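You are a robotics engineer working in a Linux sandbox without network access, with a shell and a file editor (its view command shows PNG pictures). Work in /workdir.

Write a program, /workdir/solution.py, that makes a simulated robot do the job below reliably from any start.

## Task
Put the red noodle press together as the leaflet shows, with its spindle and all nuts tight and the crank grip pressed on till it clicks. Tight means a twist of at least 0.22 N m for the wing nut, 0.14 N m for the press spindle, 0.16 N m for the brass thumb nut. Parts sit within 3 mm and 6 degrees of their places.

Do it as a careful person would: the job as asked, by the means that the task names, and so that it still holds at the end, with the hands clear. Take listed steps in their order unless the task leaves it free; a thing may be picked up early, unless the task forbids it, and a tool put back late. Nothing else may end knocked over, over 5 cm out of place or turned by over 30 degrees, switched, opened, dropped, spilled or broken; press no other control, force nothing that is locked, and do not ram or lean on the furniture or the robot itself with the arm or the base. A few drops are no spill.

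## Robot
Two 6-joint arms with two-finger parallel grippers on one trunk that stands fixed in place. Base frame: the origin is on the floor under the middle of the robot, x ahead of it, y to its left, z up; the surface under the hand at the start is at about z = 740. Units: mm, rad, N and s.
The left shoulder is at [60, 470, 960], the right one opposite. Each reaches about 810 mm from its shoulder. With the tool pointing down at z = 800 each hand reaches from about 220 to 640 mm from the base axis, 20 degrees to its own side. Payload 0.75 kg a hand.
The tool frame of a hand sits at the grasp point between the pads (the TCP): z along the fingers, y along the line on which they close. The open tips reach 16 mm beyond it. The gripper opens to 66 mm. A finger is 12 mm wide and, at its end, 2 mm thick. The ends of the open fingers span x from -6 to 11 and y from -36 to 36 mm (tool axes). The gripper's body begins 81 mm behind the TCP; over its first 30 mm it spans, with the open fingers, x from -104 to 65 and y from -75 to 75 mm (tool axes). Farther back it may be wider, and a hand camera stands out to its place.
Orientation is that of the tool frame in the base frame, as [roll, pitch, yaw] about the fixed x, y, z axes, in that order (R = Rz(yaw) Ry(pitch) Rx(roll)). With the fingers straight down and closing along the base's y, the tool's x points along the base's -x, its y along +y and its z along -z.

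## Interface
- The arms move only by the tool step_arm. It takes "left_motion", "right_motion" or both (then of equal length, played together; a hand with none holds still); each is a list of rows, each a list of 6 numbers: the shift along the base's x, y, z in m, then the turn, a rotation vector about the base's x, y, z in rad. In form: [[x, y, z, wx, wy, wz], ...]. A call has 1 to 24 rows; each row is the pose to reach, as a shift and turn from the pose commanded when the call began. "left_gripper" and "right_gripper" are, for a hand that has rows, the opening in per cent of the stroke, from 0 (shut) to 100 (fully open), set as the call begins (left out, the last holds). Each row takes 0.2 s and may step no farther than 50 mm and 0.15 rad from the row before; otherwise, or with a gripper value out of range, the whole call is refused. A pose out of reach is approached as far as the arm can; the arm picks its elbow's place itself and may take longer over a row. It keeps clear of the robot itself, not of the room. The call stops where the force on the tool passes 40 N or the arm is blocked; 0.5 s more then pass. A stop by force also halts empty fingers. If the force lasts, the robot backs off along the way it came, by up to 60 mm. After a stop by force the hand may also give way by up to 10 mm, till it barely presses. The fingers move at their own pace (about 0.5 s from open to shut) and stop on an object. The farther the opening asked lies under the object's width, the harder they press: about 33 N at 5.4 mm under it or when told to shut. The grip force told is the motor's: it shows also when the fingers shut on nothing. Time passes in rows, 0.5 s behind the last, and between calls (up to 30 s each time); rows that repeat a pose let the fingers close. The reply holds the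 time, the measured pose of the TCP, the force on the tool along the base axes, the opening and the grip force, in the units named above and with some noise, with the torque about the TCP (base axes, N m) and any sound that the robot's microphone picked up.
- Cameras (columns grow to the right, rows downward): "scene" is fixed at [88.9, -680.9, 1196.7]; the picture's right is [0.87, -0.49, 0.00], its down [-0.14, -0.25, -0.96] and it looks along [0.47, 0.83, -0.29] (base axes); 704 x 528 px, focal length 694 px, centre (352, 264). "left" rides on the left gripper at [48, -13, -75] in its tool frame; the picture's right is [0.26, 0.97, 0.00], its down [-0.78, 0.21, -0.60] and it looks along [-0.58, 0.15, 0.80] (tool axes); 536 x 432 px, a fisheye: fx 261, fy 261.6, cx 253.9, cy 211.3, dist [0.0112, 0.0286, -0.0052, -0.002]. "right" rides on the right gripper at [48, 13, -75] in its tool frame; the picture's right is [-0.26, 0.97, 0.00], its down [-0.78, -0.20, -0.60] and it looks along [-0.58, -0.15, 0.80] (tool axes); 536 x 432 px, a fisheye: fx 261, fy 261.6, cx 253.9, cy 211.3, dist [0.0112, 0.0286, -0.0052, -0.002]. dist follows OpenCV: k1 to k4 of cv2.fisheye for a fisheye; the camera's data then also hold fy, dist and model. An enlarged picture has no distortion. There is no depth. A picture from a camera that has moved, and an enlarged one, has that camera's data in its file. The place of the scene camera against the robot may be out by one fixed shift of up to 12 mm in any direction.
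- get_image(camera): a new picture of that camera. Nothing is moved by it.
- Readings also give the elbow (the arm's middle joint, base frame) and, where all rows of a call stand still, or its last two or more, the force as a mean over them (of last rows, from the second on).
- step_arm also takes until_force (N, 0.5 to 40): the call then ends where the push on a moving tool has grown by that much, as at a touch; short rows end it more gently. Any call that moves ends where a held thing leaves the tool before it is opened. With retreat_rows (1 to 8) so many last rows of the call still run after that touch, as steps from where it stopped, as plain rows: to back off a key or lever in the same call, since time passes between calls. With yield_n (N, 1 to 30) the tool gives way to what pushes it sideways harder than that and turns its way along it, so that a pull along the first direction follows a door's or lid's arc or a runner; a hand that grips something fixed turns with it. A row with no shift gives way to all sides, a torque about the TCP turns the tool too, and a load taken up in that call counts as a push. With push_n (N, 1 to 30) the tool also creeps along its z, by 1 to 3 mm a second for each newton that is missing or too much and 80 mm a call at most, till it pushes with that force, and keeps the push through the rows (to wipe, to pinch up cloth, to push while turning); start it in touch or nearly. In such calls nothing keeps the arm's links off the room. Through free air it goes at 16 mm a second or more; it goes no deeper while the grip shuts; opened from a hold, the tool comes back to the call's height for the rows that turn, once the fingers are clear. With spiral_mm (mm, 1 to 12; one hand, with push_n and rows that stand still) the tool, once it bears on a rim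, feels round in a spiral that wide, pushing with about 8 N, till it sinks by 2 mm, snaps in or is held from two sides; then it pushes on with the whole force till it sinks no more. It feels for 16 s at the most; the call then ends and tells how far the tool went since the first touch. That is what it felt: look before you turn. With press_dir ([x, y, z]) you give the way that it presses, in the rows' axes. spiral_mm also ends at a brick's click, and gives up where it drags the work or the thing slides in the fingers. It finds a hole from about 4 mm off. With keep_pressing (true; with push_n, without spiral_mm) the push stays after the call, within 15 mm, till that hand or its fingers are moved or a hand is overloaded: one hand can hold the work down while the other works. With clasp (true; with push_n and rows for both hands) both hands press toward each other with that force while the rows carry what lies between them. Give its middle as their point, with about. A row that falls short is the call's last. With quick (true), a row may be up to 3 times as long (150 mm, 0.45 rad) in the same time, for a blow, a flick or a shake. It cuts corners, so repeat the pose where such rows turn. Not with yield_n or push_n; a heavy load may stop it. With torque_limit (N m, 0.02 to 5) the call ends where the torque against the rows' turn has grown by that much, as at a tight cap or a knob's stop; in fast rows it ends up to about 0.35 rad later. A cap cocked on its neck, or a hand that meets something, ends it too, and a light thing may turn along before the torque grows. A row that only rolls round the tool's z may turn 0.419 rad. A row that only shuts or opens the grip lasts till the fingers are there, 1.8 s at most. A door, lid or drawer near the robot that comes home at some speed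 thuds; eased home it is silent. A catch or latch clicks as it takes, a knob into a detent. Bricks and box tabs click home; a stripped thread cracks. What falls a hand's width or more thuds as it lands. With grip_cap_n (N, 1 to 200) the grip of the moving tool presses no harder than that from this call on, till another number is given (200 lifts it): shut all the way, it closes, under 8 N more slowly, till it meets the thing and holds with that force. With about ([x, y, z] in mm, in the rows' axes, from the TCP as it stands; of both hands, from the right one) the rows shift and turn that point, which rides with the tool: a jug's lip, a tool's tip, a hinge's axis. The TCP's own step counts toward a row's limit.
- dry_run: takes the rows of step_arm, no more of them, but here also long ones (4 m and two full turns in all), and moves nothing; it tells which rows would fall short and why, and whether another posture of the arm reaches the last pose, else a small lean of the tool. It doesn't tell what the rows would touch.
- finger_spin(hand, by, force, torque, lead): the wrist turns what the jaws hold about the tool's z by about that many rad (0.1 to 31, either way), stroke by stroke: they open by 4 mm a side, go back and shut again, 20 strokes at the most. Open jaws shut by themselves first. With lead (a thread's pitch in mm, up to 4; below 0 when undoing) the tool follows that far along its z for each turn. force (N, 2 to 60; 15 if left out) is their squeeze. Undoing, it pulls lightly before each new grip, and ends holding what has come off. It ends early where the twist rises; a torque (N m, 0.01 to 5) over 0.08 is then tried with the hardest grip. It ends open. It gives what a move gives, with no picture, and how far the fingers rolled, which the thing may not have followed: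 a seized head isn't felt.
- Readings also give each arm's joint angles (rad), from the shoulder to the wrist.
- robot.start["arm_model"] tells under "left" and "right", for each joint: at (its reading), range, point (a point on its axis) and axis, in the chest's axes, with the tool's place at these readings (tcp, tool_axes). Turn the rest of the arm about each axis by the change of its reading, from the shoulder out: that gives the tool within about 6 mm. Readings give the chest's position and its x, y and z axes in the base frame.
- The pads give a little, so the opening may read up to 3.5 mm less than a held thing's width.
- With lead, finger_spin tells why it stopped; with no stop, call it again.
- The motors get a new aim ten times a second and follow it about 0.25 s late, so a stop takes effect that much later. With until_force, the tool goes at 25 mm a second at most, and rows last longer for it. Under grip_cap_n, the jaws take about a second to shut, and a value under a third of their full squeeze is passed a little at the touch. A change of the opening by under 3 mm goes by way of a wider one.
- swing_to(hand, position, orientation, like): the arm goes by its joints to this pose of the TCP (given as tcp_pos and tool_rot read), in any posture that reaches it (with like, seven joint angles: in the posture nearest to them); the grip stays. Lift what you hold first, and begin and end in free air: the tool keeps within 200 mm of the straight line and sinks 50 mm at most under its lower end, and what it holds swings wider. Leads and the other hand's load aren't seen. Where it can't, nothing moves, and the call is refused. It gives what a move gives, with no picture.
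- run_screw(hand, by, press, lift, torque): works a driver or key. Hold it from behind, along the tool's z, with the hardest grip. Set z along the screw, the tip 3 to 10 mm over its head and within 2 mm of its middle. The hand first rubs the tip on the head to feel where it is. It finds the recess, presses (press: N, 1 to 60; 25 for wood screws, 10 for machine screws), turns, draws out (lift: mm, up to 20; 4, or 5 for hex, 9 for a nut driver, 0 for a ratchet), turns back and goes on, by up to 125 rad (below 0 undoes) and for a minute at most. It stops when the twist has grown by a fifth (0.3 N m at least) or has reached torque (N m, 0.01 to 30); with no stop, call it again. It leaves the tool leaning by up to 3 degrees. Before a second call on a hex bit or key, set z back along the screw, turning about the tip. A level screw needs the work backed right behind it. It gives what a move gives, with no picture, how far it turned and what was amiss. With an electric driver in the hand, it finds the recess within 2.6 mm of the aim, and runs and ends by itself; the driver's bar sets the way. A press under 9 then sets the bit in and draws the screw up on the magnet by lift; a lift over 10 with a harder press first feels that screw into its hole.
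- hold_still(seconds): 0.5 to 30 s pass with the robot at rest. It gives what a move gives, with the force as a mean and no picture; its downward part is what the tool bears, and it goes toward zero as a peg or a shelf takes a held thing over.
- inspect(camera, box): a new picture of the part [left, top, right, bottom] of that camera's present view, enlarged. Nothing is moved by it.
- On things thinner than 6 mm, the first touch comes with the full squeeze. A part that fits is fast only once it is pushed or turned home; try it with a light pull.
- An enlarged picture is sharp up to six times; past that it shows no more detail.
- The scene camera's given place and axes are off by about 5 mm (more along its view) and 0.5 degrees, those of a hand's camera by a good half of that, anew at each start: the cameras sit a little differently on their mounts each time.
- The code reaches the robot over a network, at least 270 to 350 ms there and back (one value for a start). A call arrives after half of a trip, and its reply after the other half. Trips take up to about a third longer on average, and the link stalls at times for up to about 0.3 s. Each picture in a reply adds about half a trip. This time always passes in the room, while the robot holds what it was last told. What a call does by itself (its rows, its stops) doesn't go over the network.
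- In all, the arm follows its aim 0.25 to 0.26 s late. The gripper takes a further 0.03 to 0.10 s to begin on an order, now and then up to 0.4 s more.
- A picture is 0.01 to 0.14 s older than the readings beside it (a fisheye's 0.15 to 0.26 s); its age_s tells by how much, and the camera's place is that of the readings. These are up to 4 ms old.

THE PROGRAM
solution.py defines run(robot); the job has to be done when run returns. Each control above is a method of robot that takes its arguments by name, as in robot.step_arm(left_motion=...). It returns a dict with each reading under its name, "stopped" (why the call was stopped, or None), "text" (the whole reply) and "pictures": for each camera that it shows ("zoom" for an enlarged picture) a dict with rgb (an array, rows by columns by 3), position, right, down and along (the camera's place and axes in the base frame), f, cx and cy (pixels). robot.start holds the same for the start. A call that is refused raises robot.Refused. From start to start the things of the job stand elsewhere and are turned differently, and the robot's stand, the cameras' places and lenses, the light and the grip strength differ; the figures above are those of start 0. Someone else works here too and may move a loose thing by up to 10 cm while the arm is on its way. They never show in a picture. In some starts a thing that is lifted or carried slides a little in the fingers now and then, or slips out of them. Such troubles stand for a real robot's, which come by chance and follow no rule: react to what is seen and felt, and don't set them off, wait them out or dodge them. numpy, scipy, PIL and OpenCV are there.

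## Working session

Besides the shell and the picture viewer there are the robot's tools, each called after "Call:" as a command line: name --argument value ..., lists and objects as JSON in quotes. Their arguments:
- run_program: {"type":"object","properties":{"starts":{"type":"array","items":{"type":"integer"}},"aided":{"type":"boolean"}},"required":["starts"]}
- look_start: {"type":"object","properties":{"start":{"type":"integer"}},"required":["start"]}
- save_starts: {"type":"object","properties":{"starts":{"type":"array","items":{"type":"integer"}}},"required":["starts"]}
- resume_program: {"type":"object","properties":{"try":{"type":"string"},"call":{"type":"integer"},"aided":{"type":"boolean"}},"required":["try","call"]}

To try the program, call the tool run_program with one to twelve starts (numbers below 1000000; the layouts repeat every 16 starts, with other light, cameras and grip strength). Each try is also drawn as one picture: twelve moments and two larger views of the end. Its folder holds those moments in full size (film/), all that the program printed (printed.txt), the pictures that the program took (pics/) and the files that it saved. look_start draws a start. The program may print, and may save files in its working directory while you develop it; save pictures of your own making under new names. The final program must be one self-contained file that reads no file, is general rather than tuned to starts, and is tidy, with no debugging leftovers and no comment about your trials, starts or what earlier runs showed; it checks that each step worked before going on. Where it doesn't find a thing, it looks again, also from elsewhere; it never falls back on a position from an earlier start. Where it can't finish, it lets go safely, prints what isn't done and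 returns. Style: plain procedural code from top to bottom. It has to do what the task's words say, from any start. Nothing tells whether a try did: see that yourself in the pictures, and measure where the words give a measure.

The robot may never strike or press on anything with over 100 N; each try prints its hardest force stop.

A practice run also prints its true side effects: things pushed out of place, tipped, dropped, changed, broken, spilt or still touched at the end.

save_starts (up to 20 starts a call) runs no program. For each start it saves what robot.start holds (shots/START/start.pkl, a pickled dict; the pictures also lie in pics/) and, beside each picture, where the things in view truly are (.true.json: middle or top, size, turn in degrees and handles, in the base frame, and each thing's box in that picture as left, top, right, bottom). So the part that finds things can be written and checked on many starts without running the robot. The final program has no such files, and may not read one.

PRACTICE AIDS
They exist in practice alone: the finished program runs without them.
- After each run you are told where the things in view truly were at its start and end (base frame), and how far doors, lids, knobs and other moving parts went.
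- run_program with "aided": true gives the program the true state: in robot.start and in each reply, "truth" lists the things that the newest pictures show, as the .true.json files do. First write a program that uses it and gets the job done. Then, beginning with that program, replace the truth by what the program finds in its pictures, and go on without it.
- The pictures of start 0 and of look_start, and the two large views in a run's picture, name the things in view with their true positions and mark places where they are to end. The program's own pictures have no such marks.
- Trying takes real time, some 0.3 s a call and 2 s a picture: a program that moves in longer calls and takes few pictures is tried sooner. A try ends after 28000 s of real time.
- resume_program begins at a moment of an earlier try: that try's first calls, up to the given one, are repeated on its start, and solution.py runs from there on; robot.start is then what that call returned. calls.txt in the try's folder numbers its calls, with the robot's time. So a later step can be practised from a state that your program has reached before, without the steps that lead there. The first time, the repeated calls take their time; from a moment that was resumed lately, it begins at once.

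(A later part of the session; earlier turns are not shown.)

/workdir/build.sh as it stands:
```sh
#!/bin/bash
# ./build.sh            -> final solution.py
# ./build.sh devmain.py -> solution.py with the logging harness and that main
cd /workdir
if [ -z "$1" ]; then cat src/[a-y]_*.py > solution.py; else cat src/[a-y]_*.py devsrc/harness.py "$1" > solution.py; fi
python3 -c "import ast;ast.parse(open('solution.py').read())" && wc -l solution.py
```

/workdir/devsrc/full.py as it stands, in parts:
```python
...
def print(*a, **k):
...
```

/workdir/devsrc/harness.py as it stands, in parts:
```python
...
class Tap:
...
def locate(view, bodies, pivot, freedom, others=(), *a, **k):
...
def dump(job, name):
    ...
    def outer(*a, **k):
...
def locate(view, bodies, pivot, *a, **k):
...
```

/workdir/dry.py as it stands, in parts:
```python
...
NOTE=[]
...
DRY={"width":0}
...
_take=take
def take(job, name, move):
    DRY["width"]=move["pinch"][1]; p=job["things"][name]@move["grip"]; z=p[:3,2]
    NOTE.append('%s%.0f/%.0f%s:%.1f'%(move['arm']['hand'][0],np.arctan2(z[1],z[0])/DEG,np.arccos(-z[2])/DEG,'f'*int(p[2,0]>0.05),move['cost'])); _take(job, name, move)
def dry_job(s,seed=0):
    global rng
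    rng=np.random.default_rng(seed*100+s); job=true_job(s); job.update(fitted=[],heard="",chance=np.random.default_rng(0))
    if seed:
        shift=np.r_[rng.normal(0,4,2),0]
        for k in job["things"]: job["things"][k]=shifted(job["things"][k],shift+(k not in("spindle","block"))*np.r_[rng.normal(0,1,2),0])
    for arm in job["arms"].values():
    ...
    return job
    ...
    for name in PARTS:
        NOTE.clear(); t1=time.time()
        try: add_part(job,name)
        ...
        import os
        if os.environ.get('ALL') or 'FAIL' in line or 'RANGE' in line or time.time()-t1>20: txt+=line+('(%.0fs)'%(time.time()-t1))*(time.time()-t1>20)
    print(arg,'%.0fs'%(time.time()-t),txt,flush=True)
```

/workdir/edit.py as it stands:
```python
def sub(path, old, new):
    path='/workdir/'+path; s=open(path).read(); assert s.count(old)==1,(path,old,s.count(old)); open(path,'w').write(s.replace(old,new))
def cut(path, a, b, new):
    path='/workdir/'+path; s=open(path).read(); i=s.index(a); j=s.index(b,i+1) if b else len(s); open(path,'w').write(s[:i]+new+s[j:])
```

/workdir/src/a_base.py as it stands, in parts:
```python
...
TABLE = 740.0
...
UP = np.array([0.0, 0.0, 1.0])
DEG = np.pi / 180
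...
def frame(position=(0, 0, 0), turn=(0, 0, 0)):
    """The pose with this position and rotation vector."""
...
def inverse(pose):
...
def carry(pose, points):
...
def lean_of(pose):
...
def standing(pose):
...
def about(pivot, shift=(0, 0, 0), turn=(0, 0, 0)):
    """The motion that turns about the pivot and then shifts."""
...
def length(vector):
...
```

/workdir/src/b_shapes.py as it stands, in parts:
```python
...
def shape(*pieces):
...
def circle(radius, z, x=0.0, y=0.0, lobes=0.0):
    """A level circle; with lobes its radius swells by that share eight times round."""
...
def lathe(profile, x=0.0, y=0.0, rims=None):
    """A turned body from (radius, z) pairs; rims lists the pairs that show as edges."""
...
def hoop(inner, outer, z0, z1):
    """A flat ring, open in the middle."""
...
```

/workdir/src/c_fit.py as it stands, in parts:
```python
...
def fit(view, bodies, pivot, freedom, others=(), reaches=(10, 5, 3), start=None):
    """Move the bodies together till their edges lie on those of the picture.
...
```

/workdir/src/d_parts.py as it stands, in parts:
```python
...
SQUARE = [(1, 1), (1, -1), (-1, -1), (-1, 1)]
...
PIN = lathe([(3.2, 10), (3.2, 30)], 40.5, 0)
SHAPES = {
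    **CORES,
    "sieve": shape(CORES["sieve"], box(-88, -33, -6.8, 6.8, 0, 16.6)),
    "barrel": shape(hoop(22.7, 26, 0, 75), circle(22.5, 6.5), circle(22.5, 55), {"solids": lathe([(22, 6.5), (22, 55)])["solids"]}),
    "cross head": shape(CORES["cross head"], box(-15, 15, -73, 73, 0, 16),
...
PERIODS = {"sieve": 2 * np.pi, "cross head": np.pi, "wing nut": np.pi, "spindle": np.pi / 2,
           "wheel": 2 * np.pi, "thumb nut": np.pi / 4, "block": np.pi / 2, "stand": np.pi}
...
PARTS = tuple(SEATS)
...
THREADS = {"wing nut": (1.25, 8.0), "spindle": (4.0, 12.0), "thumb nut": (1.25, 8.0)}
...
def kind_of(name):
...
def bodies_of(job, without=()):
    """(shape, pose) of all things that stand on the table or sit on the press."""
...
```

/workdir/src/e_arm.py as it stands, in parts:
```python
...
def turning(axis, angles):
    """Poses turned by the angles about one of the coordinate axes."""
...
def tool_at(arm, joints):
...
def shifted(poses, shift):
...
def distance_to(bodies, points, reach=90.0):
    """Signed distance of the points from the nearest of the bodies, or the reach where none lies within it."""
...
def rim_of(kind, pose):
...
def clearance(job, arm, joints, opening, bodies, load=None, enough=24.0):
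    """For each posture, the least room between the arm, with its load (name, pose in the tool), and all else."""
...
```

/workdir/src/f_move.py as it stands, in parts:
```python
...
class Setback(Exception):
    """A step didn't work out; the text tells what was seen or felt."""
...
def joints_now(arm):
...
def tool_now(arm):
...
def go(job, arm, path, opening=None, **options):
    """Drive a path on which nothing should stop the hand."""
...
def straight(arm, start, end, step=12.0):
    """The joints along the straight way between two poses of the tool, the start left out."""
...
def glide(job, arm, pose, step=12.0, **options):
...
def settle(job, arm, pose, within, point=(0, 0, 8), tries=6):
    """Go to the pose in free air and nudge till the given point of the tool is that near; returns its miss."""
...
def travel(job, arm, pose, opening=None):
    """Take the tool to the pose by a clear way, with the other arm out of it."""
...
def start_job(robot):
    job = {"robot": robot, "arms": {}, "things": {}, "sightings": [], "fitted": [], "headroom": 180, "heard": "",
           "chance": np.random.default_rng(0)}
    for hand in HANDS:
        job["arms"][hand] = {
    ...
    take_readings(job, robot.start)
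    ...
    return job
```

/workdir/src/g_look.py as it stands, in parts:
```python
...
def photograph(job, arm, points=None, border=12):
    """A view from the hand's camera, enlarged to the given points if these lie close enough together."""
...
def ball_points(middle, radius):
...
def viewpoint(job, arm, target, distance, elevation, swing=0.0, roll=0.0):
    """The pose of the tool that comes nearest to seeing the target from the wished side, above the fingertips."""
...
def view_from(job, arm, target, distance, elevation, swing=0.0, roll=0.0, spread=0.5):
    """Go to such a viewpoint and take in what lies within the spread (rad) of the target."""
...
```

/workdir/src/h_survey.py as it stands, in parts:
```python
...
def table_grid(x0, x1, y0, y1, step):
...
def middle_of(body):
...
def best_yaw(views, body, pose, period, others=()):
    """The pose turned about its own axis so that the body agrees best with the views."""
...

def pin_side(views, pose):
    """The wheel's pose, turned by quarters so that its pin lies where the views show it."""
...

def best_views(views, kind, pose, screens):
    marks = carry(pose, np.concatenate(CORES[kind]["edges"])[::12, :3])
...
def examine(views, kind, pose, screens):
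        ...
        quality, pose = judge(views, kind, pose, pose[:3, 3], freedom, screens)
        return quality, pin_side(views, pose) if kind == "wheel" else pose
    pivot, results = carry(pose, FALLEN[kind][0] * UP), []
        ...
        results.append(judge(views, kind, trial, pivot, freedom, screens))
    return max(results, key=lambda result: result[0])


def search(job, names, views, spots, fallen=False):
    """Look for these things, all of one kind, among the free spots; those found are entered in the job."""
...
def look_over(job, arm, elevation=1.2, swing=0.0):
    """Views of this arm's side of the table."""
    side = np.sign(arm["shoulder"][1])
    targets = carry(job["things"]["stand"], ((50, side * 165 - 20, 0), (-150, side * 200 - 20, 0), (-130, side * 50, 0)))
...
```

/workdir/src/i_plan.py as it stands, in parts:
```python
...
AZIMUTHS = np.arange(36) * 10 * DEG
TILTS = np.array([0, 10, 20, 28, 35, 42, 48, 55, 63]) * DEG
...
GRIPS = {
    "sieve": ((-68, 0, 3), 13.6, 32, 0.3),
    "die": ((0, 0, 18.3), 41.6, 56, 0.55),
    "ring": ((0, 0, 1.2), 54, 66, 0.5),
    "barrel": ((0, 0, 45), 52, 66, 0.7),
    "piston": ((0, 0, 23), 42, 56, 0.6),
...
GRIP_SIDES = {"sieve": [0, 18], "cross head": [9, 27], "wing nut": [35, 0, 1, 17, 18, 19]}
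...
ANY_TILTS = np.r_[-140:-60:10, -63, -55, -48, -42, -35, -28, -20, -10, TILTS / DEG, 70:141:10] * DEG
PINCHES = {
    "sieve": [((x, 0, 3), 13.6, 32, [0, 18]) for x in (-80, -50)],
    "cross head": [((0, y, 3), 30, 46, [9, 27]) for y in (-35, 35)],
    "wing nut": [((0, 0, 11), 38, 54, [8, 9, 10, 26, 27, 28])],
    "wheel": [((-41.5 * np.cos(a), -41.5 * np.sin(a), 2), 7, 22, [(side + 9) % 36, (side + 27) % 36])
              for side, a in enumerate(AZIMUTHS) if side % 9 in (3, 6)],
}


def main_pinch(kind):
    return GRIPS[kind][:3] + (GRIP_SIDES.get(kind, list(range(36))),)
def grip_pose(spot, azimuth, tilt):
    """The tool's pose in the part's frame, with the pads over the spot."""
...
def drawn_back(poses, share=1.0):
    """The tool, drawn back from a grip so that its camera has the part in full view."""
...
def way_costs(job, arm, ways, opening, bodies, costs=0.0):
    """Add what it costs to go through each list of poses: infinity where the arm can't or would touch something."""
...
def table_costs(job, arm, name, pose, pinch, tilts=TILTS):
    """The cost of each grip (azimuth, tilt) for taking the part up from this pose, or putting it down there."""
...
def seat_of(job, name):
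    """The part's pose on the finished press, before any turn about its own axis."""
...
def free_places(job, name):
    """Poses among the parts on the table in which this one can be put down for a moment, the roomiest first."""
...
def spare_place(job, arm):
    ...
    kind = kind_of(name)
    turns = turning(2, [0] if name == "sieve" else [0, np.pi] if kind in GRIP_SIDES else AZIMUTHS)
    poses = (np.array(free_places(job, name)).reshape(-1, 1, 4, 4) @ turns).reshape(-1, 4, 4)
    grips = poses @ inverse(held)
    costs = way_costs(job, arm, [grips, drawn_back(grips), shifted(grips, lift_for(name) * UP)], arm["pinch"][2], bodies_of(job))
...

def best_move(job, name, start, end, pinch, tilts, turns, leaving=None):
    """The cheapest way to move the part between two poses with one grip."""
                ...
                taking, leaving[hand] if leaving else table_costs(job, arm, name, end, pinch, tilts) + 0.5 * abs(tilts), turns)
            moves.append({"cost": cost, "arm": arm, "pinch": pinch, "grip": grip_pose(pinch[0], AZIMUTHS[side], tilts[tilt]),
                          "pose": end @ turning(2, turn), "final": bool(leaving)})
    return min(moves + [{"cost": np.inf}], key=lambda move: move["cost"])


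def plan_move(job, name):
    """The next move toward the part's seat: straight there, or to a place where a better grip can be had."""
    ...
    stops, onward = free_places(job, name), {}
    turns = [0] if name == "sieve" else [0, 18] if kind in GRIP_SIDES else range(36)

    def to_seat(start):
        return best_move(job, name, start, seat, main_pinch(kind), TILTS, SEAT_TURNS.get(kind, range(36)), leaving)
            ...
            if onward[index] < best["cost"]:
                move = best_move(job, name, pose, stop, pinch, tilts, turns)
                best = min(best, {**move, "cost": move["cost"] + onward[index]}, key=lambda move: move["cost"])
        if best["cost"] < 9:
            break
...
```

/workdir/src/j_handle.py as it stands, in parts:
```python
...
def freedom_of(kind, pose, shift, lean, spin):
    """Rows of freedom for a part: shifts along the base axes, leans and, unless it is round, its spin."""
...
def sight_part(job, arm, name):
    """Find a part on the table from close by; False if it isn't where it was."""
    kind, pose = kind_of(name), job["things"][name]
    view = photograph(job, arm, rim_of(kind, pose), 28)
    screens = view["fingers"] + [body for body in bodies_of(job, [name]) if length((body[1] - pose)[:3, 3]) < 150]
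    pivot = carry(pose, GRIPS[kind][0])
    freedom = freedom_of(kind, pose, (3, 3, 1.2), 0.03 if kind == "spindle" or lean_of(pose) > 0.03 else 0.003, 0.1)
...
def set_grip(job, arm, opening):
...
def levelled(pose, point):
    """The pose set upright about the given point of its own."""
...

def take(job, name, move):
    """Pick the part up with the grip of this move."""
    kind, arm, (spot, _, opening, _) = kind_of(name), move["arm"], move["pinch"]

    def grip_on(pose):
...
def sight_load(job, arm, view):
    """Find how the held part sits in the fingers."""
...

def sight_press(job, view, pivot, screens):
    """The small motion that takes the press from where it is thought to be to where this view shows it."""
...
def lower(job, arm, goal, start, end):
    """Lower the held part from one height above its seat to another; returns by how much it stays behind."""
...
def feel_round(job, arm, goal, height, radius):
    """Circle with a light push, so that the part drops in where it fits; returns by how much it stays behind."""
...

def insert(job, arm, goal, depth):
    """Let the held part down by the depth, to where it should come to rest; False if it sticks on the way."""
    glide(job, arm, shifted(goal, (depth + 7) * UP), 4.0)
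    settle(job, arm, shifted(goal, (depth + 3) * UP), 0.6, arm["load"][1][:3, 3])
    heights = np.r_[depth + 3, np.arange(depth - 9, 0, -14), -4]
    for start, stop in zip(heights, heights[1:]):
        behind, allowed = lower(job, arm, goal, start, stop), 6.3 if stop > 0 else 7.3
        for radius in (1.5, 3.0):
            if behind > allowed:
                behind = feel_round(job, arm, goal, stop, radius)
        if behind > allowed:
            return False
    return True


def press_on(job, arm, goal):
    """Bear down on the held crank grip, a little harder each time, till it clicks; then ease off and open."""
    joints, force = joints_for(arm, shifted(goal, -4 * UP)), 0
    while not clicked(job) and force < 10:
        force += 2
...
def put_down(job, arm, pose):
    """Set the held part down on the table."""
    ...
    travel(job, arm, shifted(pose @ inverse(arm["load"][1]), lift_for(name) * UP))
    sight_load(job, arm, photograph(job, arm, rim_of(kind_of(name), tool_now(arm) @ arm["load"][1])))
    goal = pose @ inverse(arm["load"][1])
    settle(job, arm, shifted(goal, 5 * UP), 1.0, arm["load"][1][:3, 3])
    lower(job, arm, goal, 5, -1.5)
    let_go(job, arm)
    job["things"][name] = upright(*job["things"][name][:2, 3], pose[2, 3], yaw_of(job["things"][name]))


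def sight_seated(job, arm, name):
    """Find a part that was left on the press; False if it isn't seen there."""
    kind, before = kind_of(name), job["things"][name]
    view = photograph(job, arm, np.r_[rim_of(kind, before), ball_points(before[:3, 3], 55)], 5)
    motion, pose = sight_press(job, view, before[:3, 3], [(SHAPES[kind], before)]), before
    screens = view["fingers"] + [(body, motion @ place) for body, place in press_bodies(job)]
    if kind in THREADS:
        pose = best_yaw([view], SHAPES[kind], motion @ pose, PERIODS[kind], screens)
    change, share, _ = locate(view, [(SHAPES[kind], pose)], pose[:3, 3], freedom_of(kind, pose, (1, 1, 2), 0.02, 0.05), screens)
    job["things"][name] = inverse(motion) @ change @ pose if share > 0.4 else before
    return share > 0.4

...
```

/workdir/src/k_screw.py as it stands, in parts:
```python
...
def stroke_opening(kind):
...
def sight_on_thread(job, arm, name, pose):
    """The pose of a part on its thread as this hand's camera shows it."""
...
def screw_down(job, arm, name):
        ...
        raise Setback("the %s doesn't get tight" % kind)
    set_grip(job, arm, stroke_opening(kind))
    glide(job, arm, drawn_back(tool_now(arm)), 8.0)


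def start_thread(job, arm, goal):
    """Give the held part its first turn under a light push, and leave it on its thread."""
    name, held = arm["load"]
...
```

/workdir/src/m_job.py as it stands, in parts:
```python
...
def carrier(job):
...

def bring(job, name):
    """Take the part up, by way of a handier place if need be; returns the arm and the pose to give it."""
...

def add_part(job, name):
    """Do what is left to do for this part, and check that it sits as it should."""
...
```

View /tmp/a.png

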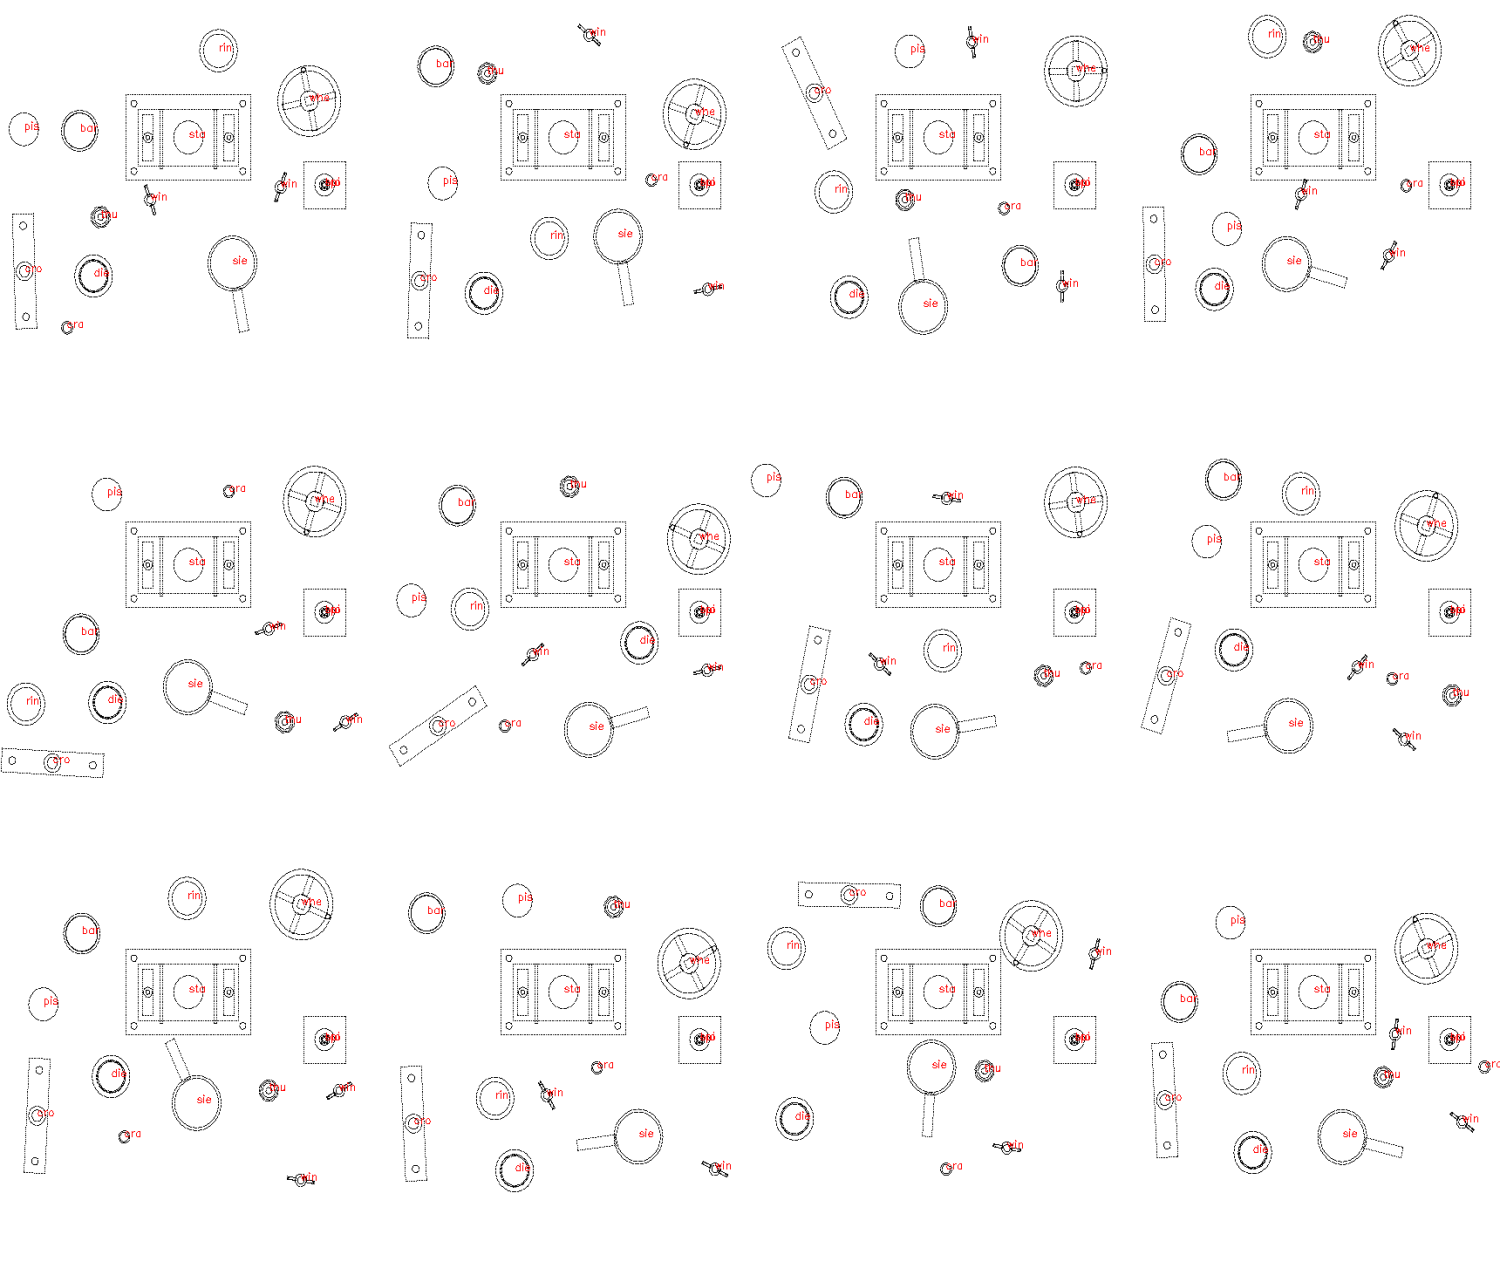

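```bash
cd /workdir
python3 - <<'E'
from edit import *
# wheel: stepwise yaw search
cut('src/j_handle.py','def insert(','def press_on(','''def insert(job, arm, goal, depth):
    """Let the held part down by the depth, to where it should come to rest; False if it sticks on the way."""
    origin = arm["load"][1][:3, 3]
    searches = ((1.2, 0), (1.2, -8), (1.2, 16), (2.5, -8)) if arm["load"][0] == "wheel" else ((1.5, 0), (3.0, 0))
    glide(job, arm, shifted(goal, (depth + 7) * UP), 4.0)
    settle(job, arm, shifted(goal, (depth + 3) * UP), 0.6, origin)
    heights = np.r_[depth + 3, np.arange(depth - 9, 0, -14), -4]
    for start, stop in zip(heights, heights[1:]):
        behind, allowed = lower(job, arm, goal, start, stop), 6.3 if stop > 0 else 7.3
        for radius, degrees in searches:
            if behind > allowed:
                goal = about(carry(goal, origin), turn=degrees * DEG * UP) @ goal
                behind = feel_round(job, arm, goal, stop, radius)
        if behind > allowed:
            return False
    return True


''')
sub('src/j_handle.py','''    goal = pose @ inverse(arm["load"][1])
    settle(job, arm, shifted(goal, 5 * UP), 1.0, arm["load"][1][:3, 3])
    lower(job, arm, goal, 5, -1.5)
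''','''    goal = pose @ inverse(arm["load"][1])
    if name != "spindle":
        settle(job, arm, shifted(goal, 5 * UP), 1.0, arm["load"][1][:3, 3])
        lower(job, arm, goal, 5, -1.5)
    elif not insert(job, arm, goal, 45):
        raise Setback("the spindle doesn't go back into its block")
''')
sub('src/j_handle.py','''    if kind in THREADS:
        pose = best_yaw([view], SHAPES[kind], motion @ pose, PERIODS[kind], screens)
    change, share, _ = locate(view, [(SHAPES[kind], pose)], pose[:3, 3], freedom_of(kind, pose, (1, 1, 2), 0.02, 0.05), screens)
''','''    freedom = freedom_of(kind, pose, (1, 1, 2), 0.02, 0.005 if kind in THREADS else 0.05)
    change, share, _ = locate(view, [(SHAPES[kind], pose)], pose[:3, 3], freedom, screens)
''')
sub('src/j_handle.py','''    kind, before = kind_of(name), job["things"][name]
    view = photograph(job, arm, np.r_[rim_of(kind, before), ball_points(before[:3, 3], 55)], 5)
    motion, pose = sight_press(job, view, before[:3, 3], [(SHAPES[kind], before)]), before
''','''    kind, pose = kind_of(name), job["things"][name]
    view = photograph(job, arm, np.r_[rim_of(kind, pose), ball_points(pose[:3, 3], 55)], 5)
    motion = sight_press(job, view, pose[:3, 3], [(SHAPES[kind], pose)])
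''')
sub('src/j_handle.py','''    job["things"][name] = inverse(motion) @ change @ pose if share > 0.4 else before
''','''    if share > 0.4:
        job["things"][name] = inverse(motion) @ change @ pose
''')
sub('src/k_screw.py','''    set_grip(job, arm, stroke_opening(kind))
    glide(job, arm, drawn_back(tool_now(arm)), 8.0)


def start_thread''','''    set_grip(job, arm, stroke_opening(kind))
    job["things"][name] = sight_on_thread(job, arm, name, pose)
    glide(job, arm, drawn_back(tool_now(arm)), 8.0)


def start_thread''')
# barrel ends
sub('src/d_parts.py','''SHAPES = {
''','''DOUGH = shape(circle(22.5, 10), circle(22.5, 55), {"solids": lathe([(22, 10), (22, 55)])["solids"] + hoop(22.7, 26, 0, 75)["solids"]})
SHAPES = {
''')
sub('src/d_parts.py','''shape(hoop(22.7, 26, 0, 75), circle(22.5, 6.5), circle(22.5, 55), {"solids": lathe([(22, 6.5), (22, 55)])["solids"]}),''','''shape({**hoop(22.7, 26, 0, 75), "solids": []}, DOUGH),''')
cut('src/h_survey.py','def pin_side(','def best_views(','''def best_marked(views, mark, poses):
    """That one of the poses in which the views best show a small mark of the thing."""
    shares = [sum(fit(view, [(mark, trial)], trial[:3, 3], np.diag([0.7] * 3 + [0] * 3)[:3], view["fingers"], (4, 3))[1]
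                  for view in views) for trial in poses]
    return poses[np.argmax(shares)]


''')
sub('src/h_survey.py','pin_side(views, pose) if kind == "wheel" else pose','best_marked(views, PIN, pose @ turning(2, AZIMUTHS[::9])) if kind == "wheel" else pose')
sub('src/h_survey.py','''    return max(results, key=lambda result: result[0])


def search(''','''    quality, pose = max(results, key=lambda result: result[0])
    return quality, best_marked(views, DOUGH, [result[1] for result in results]) if kind == "barrel" else pose


def search(''')
E
cat > src/l_rake.py <<'E'
# ---------------------------------------------------------------- raking
# Behind the stand the fingers don't reach the table, but the spindle, held as a stick, does.

# Where the stick can be set into a part to drag it, and the room it has there; other parts are pushed.
HOOKS = {"ring": ([(0, 0, 1.5)], 16), "sieve": ([(0, 0, 7)], 26),
         "wheel": ([(18.6 * a, 18.6 * b, 1.5) for a, b in SQUARE], 7)}
RAKE_WAYS = np.exp(1j * AZIMUTHS[::2, None]).view(float) @ np.eye(3)[:2]
RAKE_STEP = 15.0


def handy(job, name):
    """Whether a hand can take the part up from the table with room to spare."""
    kind, pose = kind_of(name), job["things"][name]
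    return any(table_costs(job, arm, name, pose, pinch, ANY_TILTS).min() < 2.2
               for pinch in [main_pinch(kind)] + PINCHES.get(kind, []) for arm in job["arms"].values())


def openness(job, name, spots):
    """For each spot, from how many sides a hand could take the part up there."""
    spot, _, opening, _ = GRIPS[kind_of(name)]
    grips = shifted(grip_pose(spot * UP, AZIMUTHS[:, None], TILTS[4:7]), spots[:, None, None])
    return np.max([(way_costs(job, arm, [grips, drawn_back(grips)], opening, bodies_of(job, [name])) < 1.6).any(2).sum(1)
                   for arm in job["arms"].values()], 0)


def rake_goals(job, name):
    """(worth, way, distance) for each straight way along which the part can slide to a more open place."""
    kind, pose, others = kind_of(name), job["things"][name], bodies_of(job, [name])
    shifts = RAKE_WAYS[:, None] * RAKE_STEP * np.arange(11)[:, None]
    room = distance_to(others, rim_of(kind, pose) + shifts[:, :, None], 20.0).min(-1)
    free = np.cumprod(room >= np.minimum(room[0, 0] - 0.5, 5), 1) > 0
    sides = np.zeros(free.shape)
    sides[free] = openness(job, name, pose[:3, 3] * (1, 1, 0) + TABLE * UP + shifts[free])
    worth = np.where(free & (sides > sides[0, 0]), np.minimum(sides, 8) - 0.45 * np.arange(11) + 0.05 * room, -np.inf)
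    return [(row.max(), way, RAKE_STEP * row.argmax()) for row, way in zip(worth, RAKE_WAYS) if np.isfinite(row.max())]


def stick_ways(job, name, way, distance):
    """The places of the stick's tip, from above the start to above the end, for one stroke on the part."""
    kind, pose = kind_of(name), job["things"][name]
    middle = carry(pose, middle_of(SHAPES[kind])) * (1, 1, 0) + TABLE * UP
    if kind in HOOKS:
        starts, run = carry(pose, HOOKS[kind][0]), HOOKS[kind][1] + distance
    else:
        rim = rim_of(kind, pose) - middle
        behind = -(rim[abs(np.cross(way, rim)[:, 2]) < 12] @ way).min()
        starts, run = [middle + 1.5 * UP - (behind + 13) * way], 8 + min(distance, 25 + 0.8 * behind)
    rise = (rim_of(kind, pose)[:, 2].max() - TABLE + 14) * UP
    return [np.array([start + rise, start, start + run / 2 * way, start + run * way, start + (run - 4) * way + rise])
            for start in starts]


def plan_stroke(job, arm, name, held, goals):
    """The best stroke with the stick held like this: (worth, the tool's poses)."""
    best, others = (-np.inf, None), bodies_of(job, [name, "spindle"])
    upright_grips = turning(2, AZIMUTHS) @ inverse(held)
    for worth, way, distance in goals:
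        for tips in stick_ways(job, name, way, distance):
            for ahead, aside in ((8, 0), (8, 15), (8, -15), (22, 0), (8, 28), (8, -28)):
                lean, drawback = frame(turn=(ahead * np.cross(way, UP) + aside * way) * DEG), 0.04 * (ahead + abs(aside))
                stick = tips[1:4, None] + np.outer(np.arange(5, 100, 10), lean[:3, 2])
                if worth - drawback > best[0] and distance_to(others, stick).min() > 10:
                    poses = shifted(lean @ upright_grips, tips[:, None] + 4.3 * np.sin(lean_of(lean)) * UP)
                    costs = way_costs(job, arm, list(poses), GRIPS["spindle"][1], bodies_of(job, ["spindle"]))
                    best = max(best, (worth - drawback - 1.5 * costs.min(), poses[:, costs.argmin()]), key=lambda plan: plan[0])
    return best


def take_stick(job, name):
    """Take the spindle out of its block with the hand and grip that can best rake this part."""
    pose, pinch, goals, moves = levelled(job["things"]["spindle"], 0 * UP), main_pinch("spindle"), rake_goals(job, name), []
    for arm in job["arms"].values():
        for tilt, costs in zip(TILTS[-3:], table_costs(job, arm, "spindle", pose, pinch).T[-3:]):
            if np.isfinite(costs.min()):
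                grip = grip_pose(pinch[0], AZIMUTHS[costs.argmin()], tilt)
                moves.append({"cost": costs.min() - plan_stroke(job, arm, name, inverse(grip), goals)[0], "arm": arm,
                              "pinch": pinch, "grip": grip, "pose": shifted(pose, 0 * UP), "final": False})
    job["move"] = min(moves + [{"cost": np.inf}], key=lambda move: move["cost"])
    if np.isinf(job["move"]["cost"]):
        raise Setback("the %s can't be raked out" % kind_of(name))
    take(job, "spindle", job["move"])
    return job["move"]["arm"]


def follow(job, arm, name, spot):
    """Find the raked part anew near this spot."""
    before, views, side = job["things"][name], [], np.sign(arm["shoulder"][1])
    for elevation, swing in ((0.95, -0.5), (0.8, -0.8), (1.1, 0.0)):
        view = view_from(job, arm, spot * (1, 1, 0) + TABLE * UP, 240, elevation, side * swing, spread=0.4)
        views += [view] if view else []
        del job["things"][name]
        search(job, [name], views, table_grid(spot[0] - 60, spot[0] + 60, spot[1] - 60, spot[1] + 60, 4.0), len(views) > 1)
        if name in job["things"]:
            return
        job["things"][name] = before
    raise Setback("the %s isn't seen where it was raked" % kind_of(name))


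def rake(job, name):
    """Drag or push the part to where a hand can take it, and put the spindle back."""
    arm = take_stick(job, name)
    sight_load(job, arm, photograph(job, arm, rim_of("spindle", tool_now(arm) @ arm["load"][1])))
    follow(job, arm, name, job["things"][name][:3, 3])
    for _ in range(8):
        worth, poses = plan_stroke(job, arm, name, arm["load"][1], rake_goals(job, name))
        if np.isinf(worth):
            break
        travel(job, arm, poses[0])
        sight_load(job, arm, photograph(job, arm, rim_of("spindle", tool_now(arm) @ arm["load"][1])))
        glide(job, arm, shifted(poses[1], 5 * UP), 6.0)
        settle(job, arm, poses[1], 1.2, arm["load"][1][:3, 3], 3)
        go(job, arm, np.r_[straight(arm, poses[1], poses[3], 5.0), straight(arm, poses[3], poses[4], 8.0)])
        shift = (poses[3] - poses[1])[:3, 3]
        job["things"][name] = shifted(job["things"][name], shift * (1 - HOOKS.get(kind_of(name), (0, 8))[1] / length(shift)))
        follow(job, arm, name, job["things"][name][:3, 3])
        if handy(job, name) and openness(job, name, job["things"][name][None, :3, 3])[0] > 3:
            break
    put_down(job, arm, job["move"]["pose"])
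E
sed -n 1,5p src/l_rake.py >/dev/null; ./build.sh
```

```text
1971 solution.py
```

```bash
cd /workdir && python3 - <<'E'
from edit import *
sub('src/l_rake.py','''RAKE_WAYS = np.exp(1j * AZIMUTHS[::2, None]).view(float) @ np.eye(3)[:2]''','''RAKE_WAYS = turning(2, AZIMUTHS[::2])[:, :3, 0]''')
cut('src/l_rake.py','def take_stick(','def follow(','''def stick_move(job, name):
    """The grip on the spindle in its block that can best rake this part."""
    pose, pinch, goals, moves = levelled(job["things"]["spindle"], 0 * UP), main_pinch("spindle"), rake_goals(job, name), []
    for arm in job["arms"].values():
        for tilt, costs in zip(TILTS[-3:], table_costs(job, arm, "spindle", pose, pinch).T[-3:]):
            if np.isfinite(costs.min()):
                grip = grip_pose(pinch[0], AZIMUTHS[costs.argmin()], tilt)
                moves.append({"cost": costs.min() - plan_stroke(job, arm, name, inverse(grip), goals)[0], "name": "spindle",
                              "arm": arm, "pinch": pinch, "grip": grip, "pose": pose, "final": False})
    return cheapest(moves)


''')
cut('src/l_rake.py','def follow(',None,'''def follow(job, arm, name, spot):
    """Find the raked part anew near this spot."""
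    views, side = [], np.sign(arm["shoulder"][1])
    for elevation, swing in ((0.95, -0.5), (0.8, -0.8), (1.1, 0.0)):
        job["things"][name] = shifted(job["things"][name], (spot - job["things"][name][:3, 3]) * (1, 1, 0))
        view = view_from(job, arm, spot * (1, 1, 0) + TABLE * UP, 240, elevation, side * swing, spread=0.4)
        views, expected = views + ([view] if view else []), job["things"].pop(name)
        search(job, [name], views, table_grid(spot[0] - 70, spot[0] + 70, spot[1] - 70, spot[1] + 70, 4.0), len(views) > 1)
        if name in job["things"]:
            return
        job["things"][name] = expected
    del job["things"][name]
    raise Setback("the %s isn't seen where it was raked" % kind_of(name))


def rake(job, arm, name):
    """Drag or push the part with the held spindle, stroke by stroke, till a hand can take it."""
    follow(job, arm, name, job["things"][name][:3, 3])
    for _ in range(8):
        worth, poses = plan_stroke(job, arm, name, arm["load"][1], rake_goals(job, name))
        if np.isinf(worth):
            break
        tip = carry(poses[1], arm["load"][1][:3, 3])
        travel(job, arm, poses[0])
        look_at_load(job, arm)
        poses = shifted(poses, tip - carry(poses[1], arm["load"][1][:3, 3]))
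        glide(job, arm, shifted(poses[1], 5 * UP), 6.0)
        settle(job, arm, poses[1], 1.2, arm["load"][1][:3, 3], 3)
        go(job, arm, np.r_[straight(arm, poses[1], poses[3], 5.0), straight(arm, poses[3], poses[4], 8.0)])
        run = (poses[3] - poses[1])[:3, 3]
        follow(job, arm, name, job["things"][name][:3, 3] + run * (1 - HOOKS.get(kind_of(name), (0, 8))[1] / length(run)))
        if handy(job, name) and openness(job, name, job["things"][name][None, :3, 3])[0] > 3:
            break
''')
sub('src/j_handle.py','''def take(job, name, move):
    """Pick the part up with the grip of this move."""
    kind, arm, (spot, _, opening, _) = kind_of(name), move["arm"], move["pinch"]
''','''def take(job, move):
    """Pick a part up with the grip of this move."""
    name, arm, (spot, _, opening, _) = move["name"], move["arm"], move["pinch"]
    kind, job["move"] = kind_of(name), move
''')
sub('src/j_handle.py','''def sight_press(''','''def look_at_load(job, arm):
    sight_load(job, arm, photograph(job, arm, rim_of(kind_of(arm["load"][0]), tool_now(arm) @ arm["load"][1])))


def sight_press(''')
sub('src/j_handle.py','''    sight_load(job, arm, photograph(job, arm, rim_of(kind_of(name), tool_now(arm) @ arm["load"][1])))
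    goal''','''    look_at_load(job, arm)
    goal''')
sub('src/i_plan.py','''def best_move(''','''def cheapest(moves):
    return min(moves + [{"cost": np.inf}], key=lambda move: move["cost"])


def table_turns(kind):
    """The turns, in steps of the azimuths, by which a part may be put down otherwise than planned."""
    return [0] if kind == "sieve" else [0, 18] if kind in GRIP_SIDES else list(range(36))


def best_move(''')
sub('src/i_plan.py','''            moves.append({"cost": cost, "arm": arm, "pinch": pinch, "grip": grip_pose(pinch[0], AZIMUTHS[side], tilts[tilt]),
                          "pose": end @ turning(2, turn), "final": bool(leaving)})
    return min(moves + [{"cost": np.inf}], key=lambda move: move["cost"])
''','''            moves.append({"cost": cost, "name": name, "arm": arm, "pinch": pinch, "pose": end @ turning(2, turn),
                          "grip": grip_pose(pinch[0], AZIMUTHS[side], tilts[tilt]), "final": bool(leaving)})
    return cheapest(moves)
''')
sub('src/i_plan.py','''    turns = turning(2, [0] if name == "sieve" else [0, np.pi] if kind in GRIP_SIDES else AZIMUTHS)
    poses = (np.array(free_places(job, name)).reshape(-1, 1, 4, 4) @ turns).reshape(-1, 4, 4)
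''','''    poses = (np.reshape(free_places(job, name), (-1, 1, 4, 4)) @ turning(2, AZIMUTHS[table_turns(kind)])).reshape(-1, 4, 4)
''')
sub('src/i_plan.py','''    turns = [0] if name == "sieve" else [0, 18] if kind in GRIP_SIDES else range(36)

''','''
''')
sub('src/i_plan.py','''                move = best_move(job, name, pose, stop, pinch, tilts, turns)
                best = min(best, {**move, "cost": move["cost"] + onward[index]}, key=lambda move: move["cost"])
''','''                move = best_move(job, name, pose, stop, pinch, tilts, table_turns(kind))
                best = cheapest([best, {**move, "cost": move["cost"] + onward[index]}])
''')
s=open('/workdir/src/i_plan.py').read().rstrip('\n')+'''


def clearing_move(job, name):
    """A move that takes a neighbour out of this part's way."""
    spots = np.array([job["things"][name][:3, 3], seat_of(job, name)[:3, 3]])
    for other in PARTS[PARTS.index(name) + 1:]:
        rest, kind = {key: pose for key, pose in job["things"].items() if key != other}, kind_of(other)
        if (other in job["things"] and other != "spindle" and length(spots - job["things"][other][:3, 3]).min() < 140
                and plan_move({**job, "things": rest}, name)["cost"] < AWKWARD):
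            for stop in free_places(job, other):
                move = cheapest([best_move(job, other, job["things"][other], stop, pinch, TILTS, table_turns(kind))
                                 for pinch in [main_pinch(kind)] + PINCHES.get(kind, [])])
                if move["cost"] < 5 and plan_move({**job, "things": {**rest, other: move["pose"]}}, name)["cost"] < AWKWARD:
                    return move
    return cheapest([])


'''
s=s.replace('''def main_pinch(''','''def main_pinch(''').replace('''for side, a in enumerate(AZIMUTHS) if side % 9 in (3, 6)],
}
''','''for side, a in enumerate(AZIMUTHS) if side % 9 in (3, 6)],
}
AWKWARD = 10.0  # the cost above which it pays to make room first
''')
open('/workdir/src/i_plan.py','w').write(s)
cut('src/m_job.py','def bring(','def add_part(','''def make_room(job, name):
    """Move a neighbour away, or rake the part out from where the fingers don't reach; False if neither can be done."""
    move = clearing_move(job, name) if name not in PARTS[-3:] or "spindle" in job["fitted"] else cheapest([])
    if np.isinf(move["cost"]) and name != "spindle" and "spindle" not in job["fitted"] and not handy(job, name):
        move = stick_move(job, name) if standing(job["things"]["spindle"]) else plan_move(job, "spindle", "block")
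    if np.isinf(move["cost"]):
        return False
    take(job, move)
    if move["name"] == "spindle" and standing(tool_now(move["arm"]) @ move["arm"]["load"][1]):
        rake(job, move["arm"], name)
    return True


def take_next(job, name):
    """Take up the part, or whatever has to be moved first."""
    for other in ([name] + list(PARTS[-3:]) if name == "spindle" else [name]):
        job["move"] = {"name": other}
        if other not in job["things"]:
            raise Setback("the %s isn't found" % kind_of(other))
        if other != name and job["raked"].count(other) < 3 and not handy(job, other):
            job["raked"].append(other)
            if make_room(job, other):
                return
    move = plan_move(job, name)
    job["move"] = {"name": name}
    if move["cost"] > AWKWARD or not handy(job, name):
        job["raked"].append(name)
        if (job["raked"].count(name) < 3 or np.isinf(move["cost"])) and make_room(job, name):
            return
    if np.isinf(move["cost"]):
        raise Setback("no grip can bring the %s to its seat" % kind_of(name))
    take(job, move)


def bring(job, name):
    """Take the part up, by way of a handier place if need be; returns the arm and the pose to give it."""
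    for _ in range(7):
        if not carrier(job):
            take_next(job, name)
        if job["move"]["final"]:
            return carrier(job), job["move"]["pose"]
        put_down(job, carrier(job), job["move"]["pose"])
    raise Setback("the %s can't be brought into a good grip" % kind_of(name))


''')
sub('src/f_move.py','"fitted": [], "headroom"','"fitted": [], "raked": [], "headroom"')
sub('dry.py','''def take(job, name, move):
    DRY''','''def take(job, move):
    name=move["name"]; DRY''')
sub('dry.py',"_take(job, name, move)","_take(job, move)")
sub('dry.py',"NOTE.append('%s%.0f/%.0f%s:%.1f'%(move","NOTE.append((name[:2]+'@')*(name!=DRY['name'])+'%s%.0f/%.0f%s:%.1f'%(move")
sub('dry.py','NOTE.clear(); t1','NOTE.clear(); DRY["name"]=name; t1')
sub('dry.py','fitted=[],','fitted=[],raked=[],')
sub('dry.py','def dry_job(','''def follow(job, arm, name, spot):
    job["things"][name] = shifted(job["things"][name], (spot - job["things"][name][:3, 3]) * (1, 1, 0)); side=np.sign(arm["shoulder"][1])
    pose=viewpoint(job, arm, spot * (1, 1, 0) + TABLE * UP, 240, 0.95, -0.5*side)
    NOTE.append('RAKE %s(%.0f,%.0f)%s'%(name[:2],spot[0],spot[1],'NOVIEW'*(pose is None)))
    if pose is not None: travel(job,arm,pose)
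def dry_job(''')
sub('dry.py',"'RANGE' in line or","'RANGE' in line or '@' in line or")
E
(python3 dry.py 0 2 3 5 6 > /tmp/d1.txt 2>&1 & python3 dry.py 7 8 9 10 11 15 > /tmp/d2.txt 2>&1; wait); cat /tmp/d1.txt /tmp/d2.txt
```

```text
0 19s  |rig sp@l-30/63:-1.2 RAKE ri(622,34) RAKE ri(648,182) l-49/42:2.4
2 23s  |wi2 sp@l-30/55:-1.6 RAKE wi(642,40) RAKE wi(635,1) sp@r-40/63:-0.3 RAKE wi(641,-32) RAKE wi(634,-71) r61/48:3.3 l85/r85
3 26s  |pin sp@r-70/48:1.8 RAKE pi(621,18) RAKE pi(614,59) l-69/48:2.6 |wi1 sp@r130/63:-3.8 RAKE wi(633,-71) RAKE wi(638,-102) RAKE wi(644,-133) r10/35:4.9 RANGE(travel) l100/r75
5 38s  |sie wi@l-10/10:1.5 l74/10:1.4
6 38s  |spe r-40/63:0.4 RAKE cr(605,19) RAKE cr(600,50) RAKE cr(594,81) l-30/63:1.2 l-40/48:1.2 l115/r50(20s) |crp FAIL no grip can bring 
7 26s 
8 30s  |wi1 sp@l-0/63:-0.8 RAKE wi(596,165) RAKE wi(603,205) RAKE wi(596,244) l-89/35:2.3 l140
9 37s  |rig sp@l-0/48:1.8 RAKE ri(602,195) RAKE ri(644,180) RAKE ri(652,193) l-58/35:3.4 FAIL there is no clear 
10 29s  |rig sp@l-40/48:0.4 RAKE ri(631,79) RAKE ri(654,118) l-38/35:3.6 FAIL there is no clear 
11 17s 
15 33s 
```

```bash
cd /workdir && ls -la src && cat /tmp/d1.txt /tmp/d2.txt && sed -n 1,75p src/m_job.py
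```

```text
total 132
drwxr-xr-x 2 agent agent  4096 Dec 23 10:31 .
drwxr-xr-x 8 agent agent  4096 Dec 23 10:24 ..
-rw-r--r-- 1 agent agent  1745 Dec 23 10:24 a_base.py
-rw-r--r-- 1 agent agent  3271 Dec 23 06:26 b_shapes.py
-rw-r--r-- 1 agent agent  9260 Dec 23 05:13 c_fit.py
-rw-r--r-- 1 agent agent  5699 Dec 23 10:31 d_parts.py
-rw-r--r-- 1 agent agent  7634 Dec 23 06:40 e_arm.py
-rw-r--r-- 1 agent agent  9952 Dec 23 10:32 f_move.py
-rw-r--r-- 1 agent agent  6274 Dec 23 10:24 g_look.py
-rw-r--r-- 1 agent agent 13300 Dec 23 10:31 h_survey.py
-rw-r--r-- 1 agent agent 11284 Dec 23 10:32 i_plan.py
-rw-r--r-- 1 agent agent 10804 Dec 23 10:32 j_handle.py
-rw-r--r-- 1 agent agent  7900 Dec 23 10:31 k_screw.py
-rw-r--r-- 1 agent agent  1347 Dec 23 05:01 kin0.py
-rw-r--r-- 1 agent agent  6589 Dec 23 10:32 l_rake.py
-rw-r--r-- 1 agent agent  6017 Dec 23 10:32 m_job.py
0 19s  |rig sp@l-30/63:-1.2 RAKE ri(622,34) RAKE ri(648,182) l-49/42:2.4
2 23s  |wi2 sp@l-30/55:-1.6 RAKE wi(642,40) RAKE wi(635,1) sp@r-40/63:-0.3 RAKE wi(641,-32) RAKE wi(634,-71) r61/48:3.3 l85/r85
3 26s  |pin sp@r-70/48:1.8 RAKE pi(621,18) RAKE pi(614,59) l-69/48:2.6 |wi1 sp@r130/63:-3.8 RAKE wi(633,-71) RAKE wi(638,-102) RAKE wi(644,-133) r10/35:4.9 RANGE(travel) l100/r75
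5 38s  |sie wi@l-10/10:1.5 l74/10:1.4
6 38s  |spe r-40/63:0.4 RAKE cr(605,19) RAKE cr(600,50) RAKE cr(594,81) l-30/63:1.2 l-40/48:1.2 l115/r50(20s) |crp FAIL no grip can bring 
7 26s 
8 30s  |wi1 sp@l-0/63:-0.8 RAKE wi(596,165) RAKE wi(603,205) RAKE wi(596,244) l-89/35:2.3 l140
9 37s  |rig sp@l-0/48:1.8 RAKE ri(602,195) RAKE ri(644,180) RAKE ri(652,193) l-58/35:3.4 FAIL there is no clear 
10 29s  |rig sp@l-40/48:0.4 RAKE ri(631,79) RAKE ri(654,118) l-38/35:3.6 FAIL there is no clear 
11 17s 
15 33s 
# ---------------------------------------------------------------- the job

def carrier(job):
    return next((arm for arm in job["arms"].values() if arm["load"]), None)


def near_seat(job, name):
    gap = (job["things"].get(name, np.eye(4)) - seat_of(job, name))[:3, 3]
    return length(gap[:2]) < 12 and -5 < gap[2] < SEATS[name][2] + 25


def make_room(job, name):
    """Move a neighbour away, or rake the part out from where the fingers don't reach; False if neither can be done."""
    move = clearing_move(job, name) if name not in PARTS[-3:] or "spindle" in job["fitted"] else cheapest([])
    if np.isinf(move["cost"]) and name != "spindle" and "spindle" not in job["fitted"] and not handy(job, name):
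        move = stick_move(job, name) if standing(job["things"]["spindle"]) else plan_move(job, "spindle", "block")
    if np.isinf(move["cost"]):
        return False
    take(job, move)
    if move["name"] == "spindle" and standing(tool_now(move["arm"]) @ move["arm"]["load"][1]):
        rake(job, move["arm"], name)
    return True


def take_next(job, name):
    """Take up the part, or whatever has to be moved first."""
    for other in ([name] + list(PARTS[-3:]) if name == "spindle" else [name]):
        job["move"] = {"name": other}
        if other not in job["things"]:
            raise Setback("the %s isn't found" % kind_of(other))
        if other != name and job["raked"].count(other) < 3 and not handy(job, other):
            job["raked"].append(other)
            if make_room(job, other):
                return
    move = plan_move(job, name)
    job["move"] = {"name": name}
    if move["cost"] > AWKWARD or not handy(job, name):
        job["raked"].append(name)
        if (job["raked"].count(name) < 3 or np.isinf(move["cost"])) and make_room(job, name):
            return
    if np.isinf(move["cost"]):
        raise Setback("no grip can bring the %s to its seat" % kind_of(name))
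    take(job, move)


def bring(job, name):
    """Take the part up, by way of a handier place if need be; returns the arm and the pose to give it."""
    for _ in range(7):
        if not carrier(job):
            take_next(job, name)
        if job["move"]["final"]:
            return carrier(job), job["move"]["pose"]
        put_down(job, carrier(job), job["move"]["pose"])
    raise Setback("the %s can't be brought into a good grip" % kind_of(name))


def add_part(job, name):
    """Do what is left to do for this part, and check that it sits as it should."""
    kind = kind_of(name)
    if not (near_seat(job, name) and (kind in THREADS or seated(job, name))):
        arm, seat = bring(job, name)
        job["heard"] = ""
        goal = slide_in(job, arm, seat) if name == "sieve" else fit_part(job, arm, seat)
        if name == "crank grip":
            press_on(job, arm, goal)
        if kind in THREADS:
            start_thread(job, arm, goal)
        else:
            let_go(job, arm)
    if kind in THREADS:
        screw_down(job, job["last arm"], name)
    if not sight_seated(job, job["last arm"], name):
        raise Setback("the %s isn't seen in its seat" % kind)
    if not seated(job, name):
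        raise Setback("the %s isn't home" % kind)
```

```bash
cd /workdir && cat > /tmp/t1.py <<'E'
exec(open('/workdir/dry.py').read().split('if __name__')[0])
import copy
_route=route
CASES=[]
def route(job,arm,goal,opening):
    t=time.time()
    try: r=_route(job,arm,goal,opening)
    except Setback:
        CASES.append((copy.deepcopy(job),arm['hand'],goal,opening)); raise
    return r
for s in (9,10):
    job=dry_job(s)
    for name in PARTS[:3]:
        DRY["name"]=name
        try: add_part(job,name)
        except Setback as e: print(s,name,e)
        job['fitted'].append(name)
pickle.dump(CASES,open('/tmp/cases.pkl','wb'))
for job,hand,goal,opening in CASES:
    arm=job['arms'][hand]; q=joints_now(arm)
    print(arm['load'] and arm['load'][0], q, tool_at(arm,q)[:3,3], goal, tool_at(arm,goal)[:3,3], clearance(job,arm,np.array([q,goal]),opening,bodies_of(job),arm['load']))
E
python3 /tmp/t1.py
```

```text
9 ring there is no clear way for the hand
10 ring there is no clear way for the hand
None [-1.18  0.76  1.19  0.93  1.03 -1.62] [411.12 -18.   890.91] [-0.29  0.88  1.15 -0.61  0.73  1.1 ] [635.89 218.03 810.87] [24.   15.28]
None [-1.08  0.76  1.19  0.66  0.48 -0.87] [420.45 -92.37 890.91] [-0.5   0.91  1.08 -0.18  0.55  0.28] [629.87 136.44 810.87] [24.   10.28]
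```

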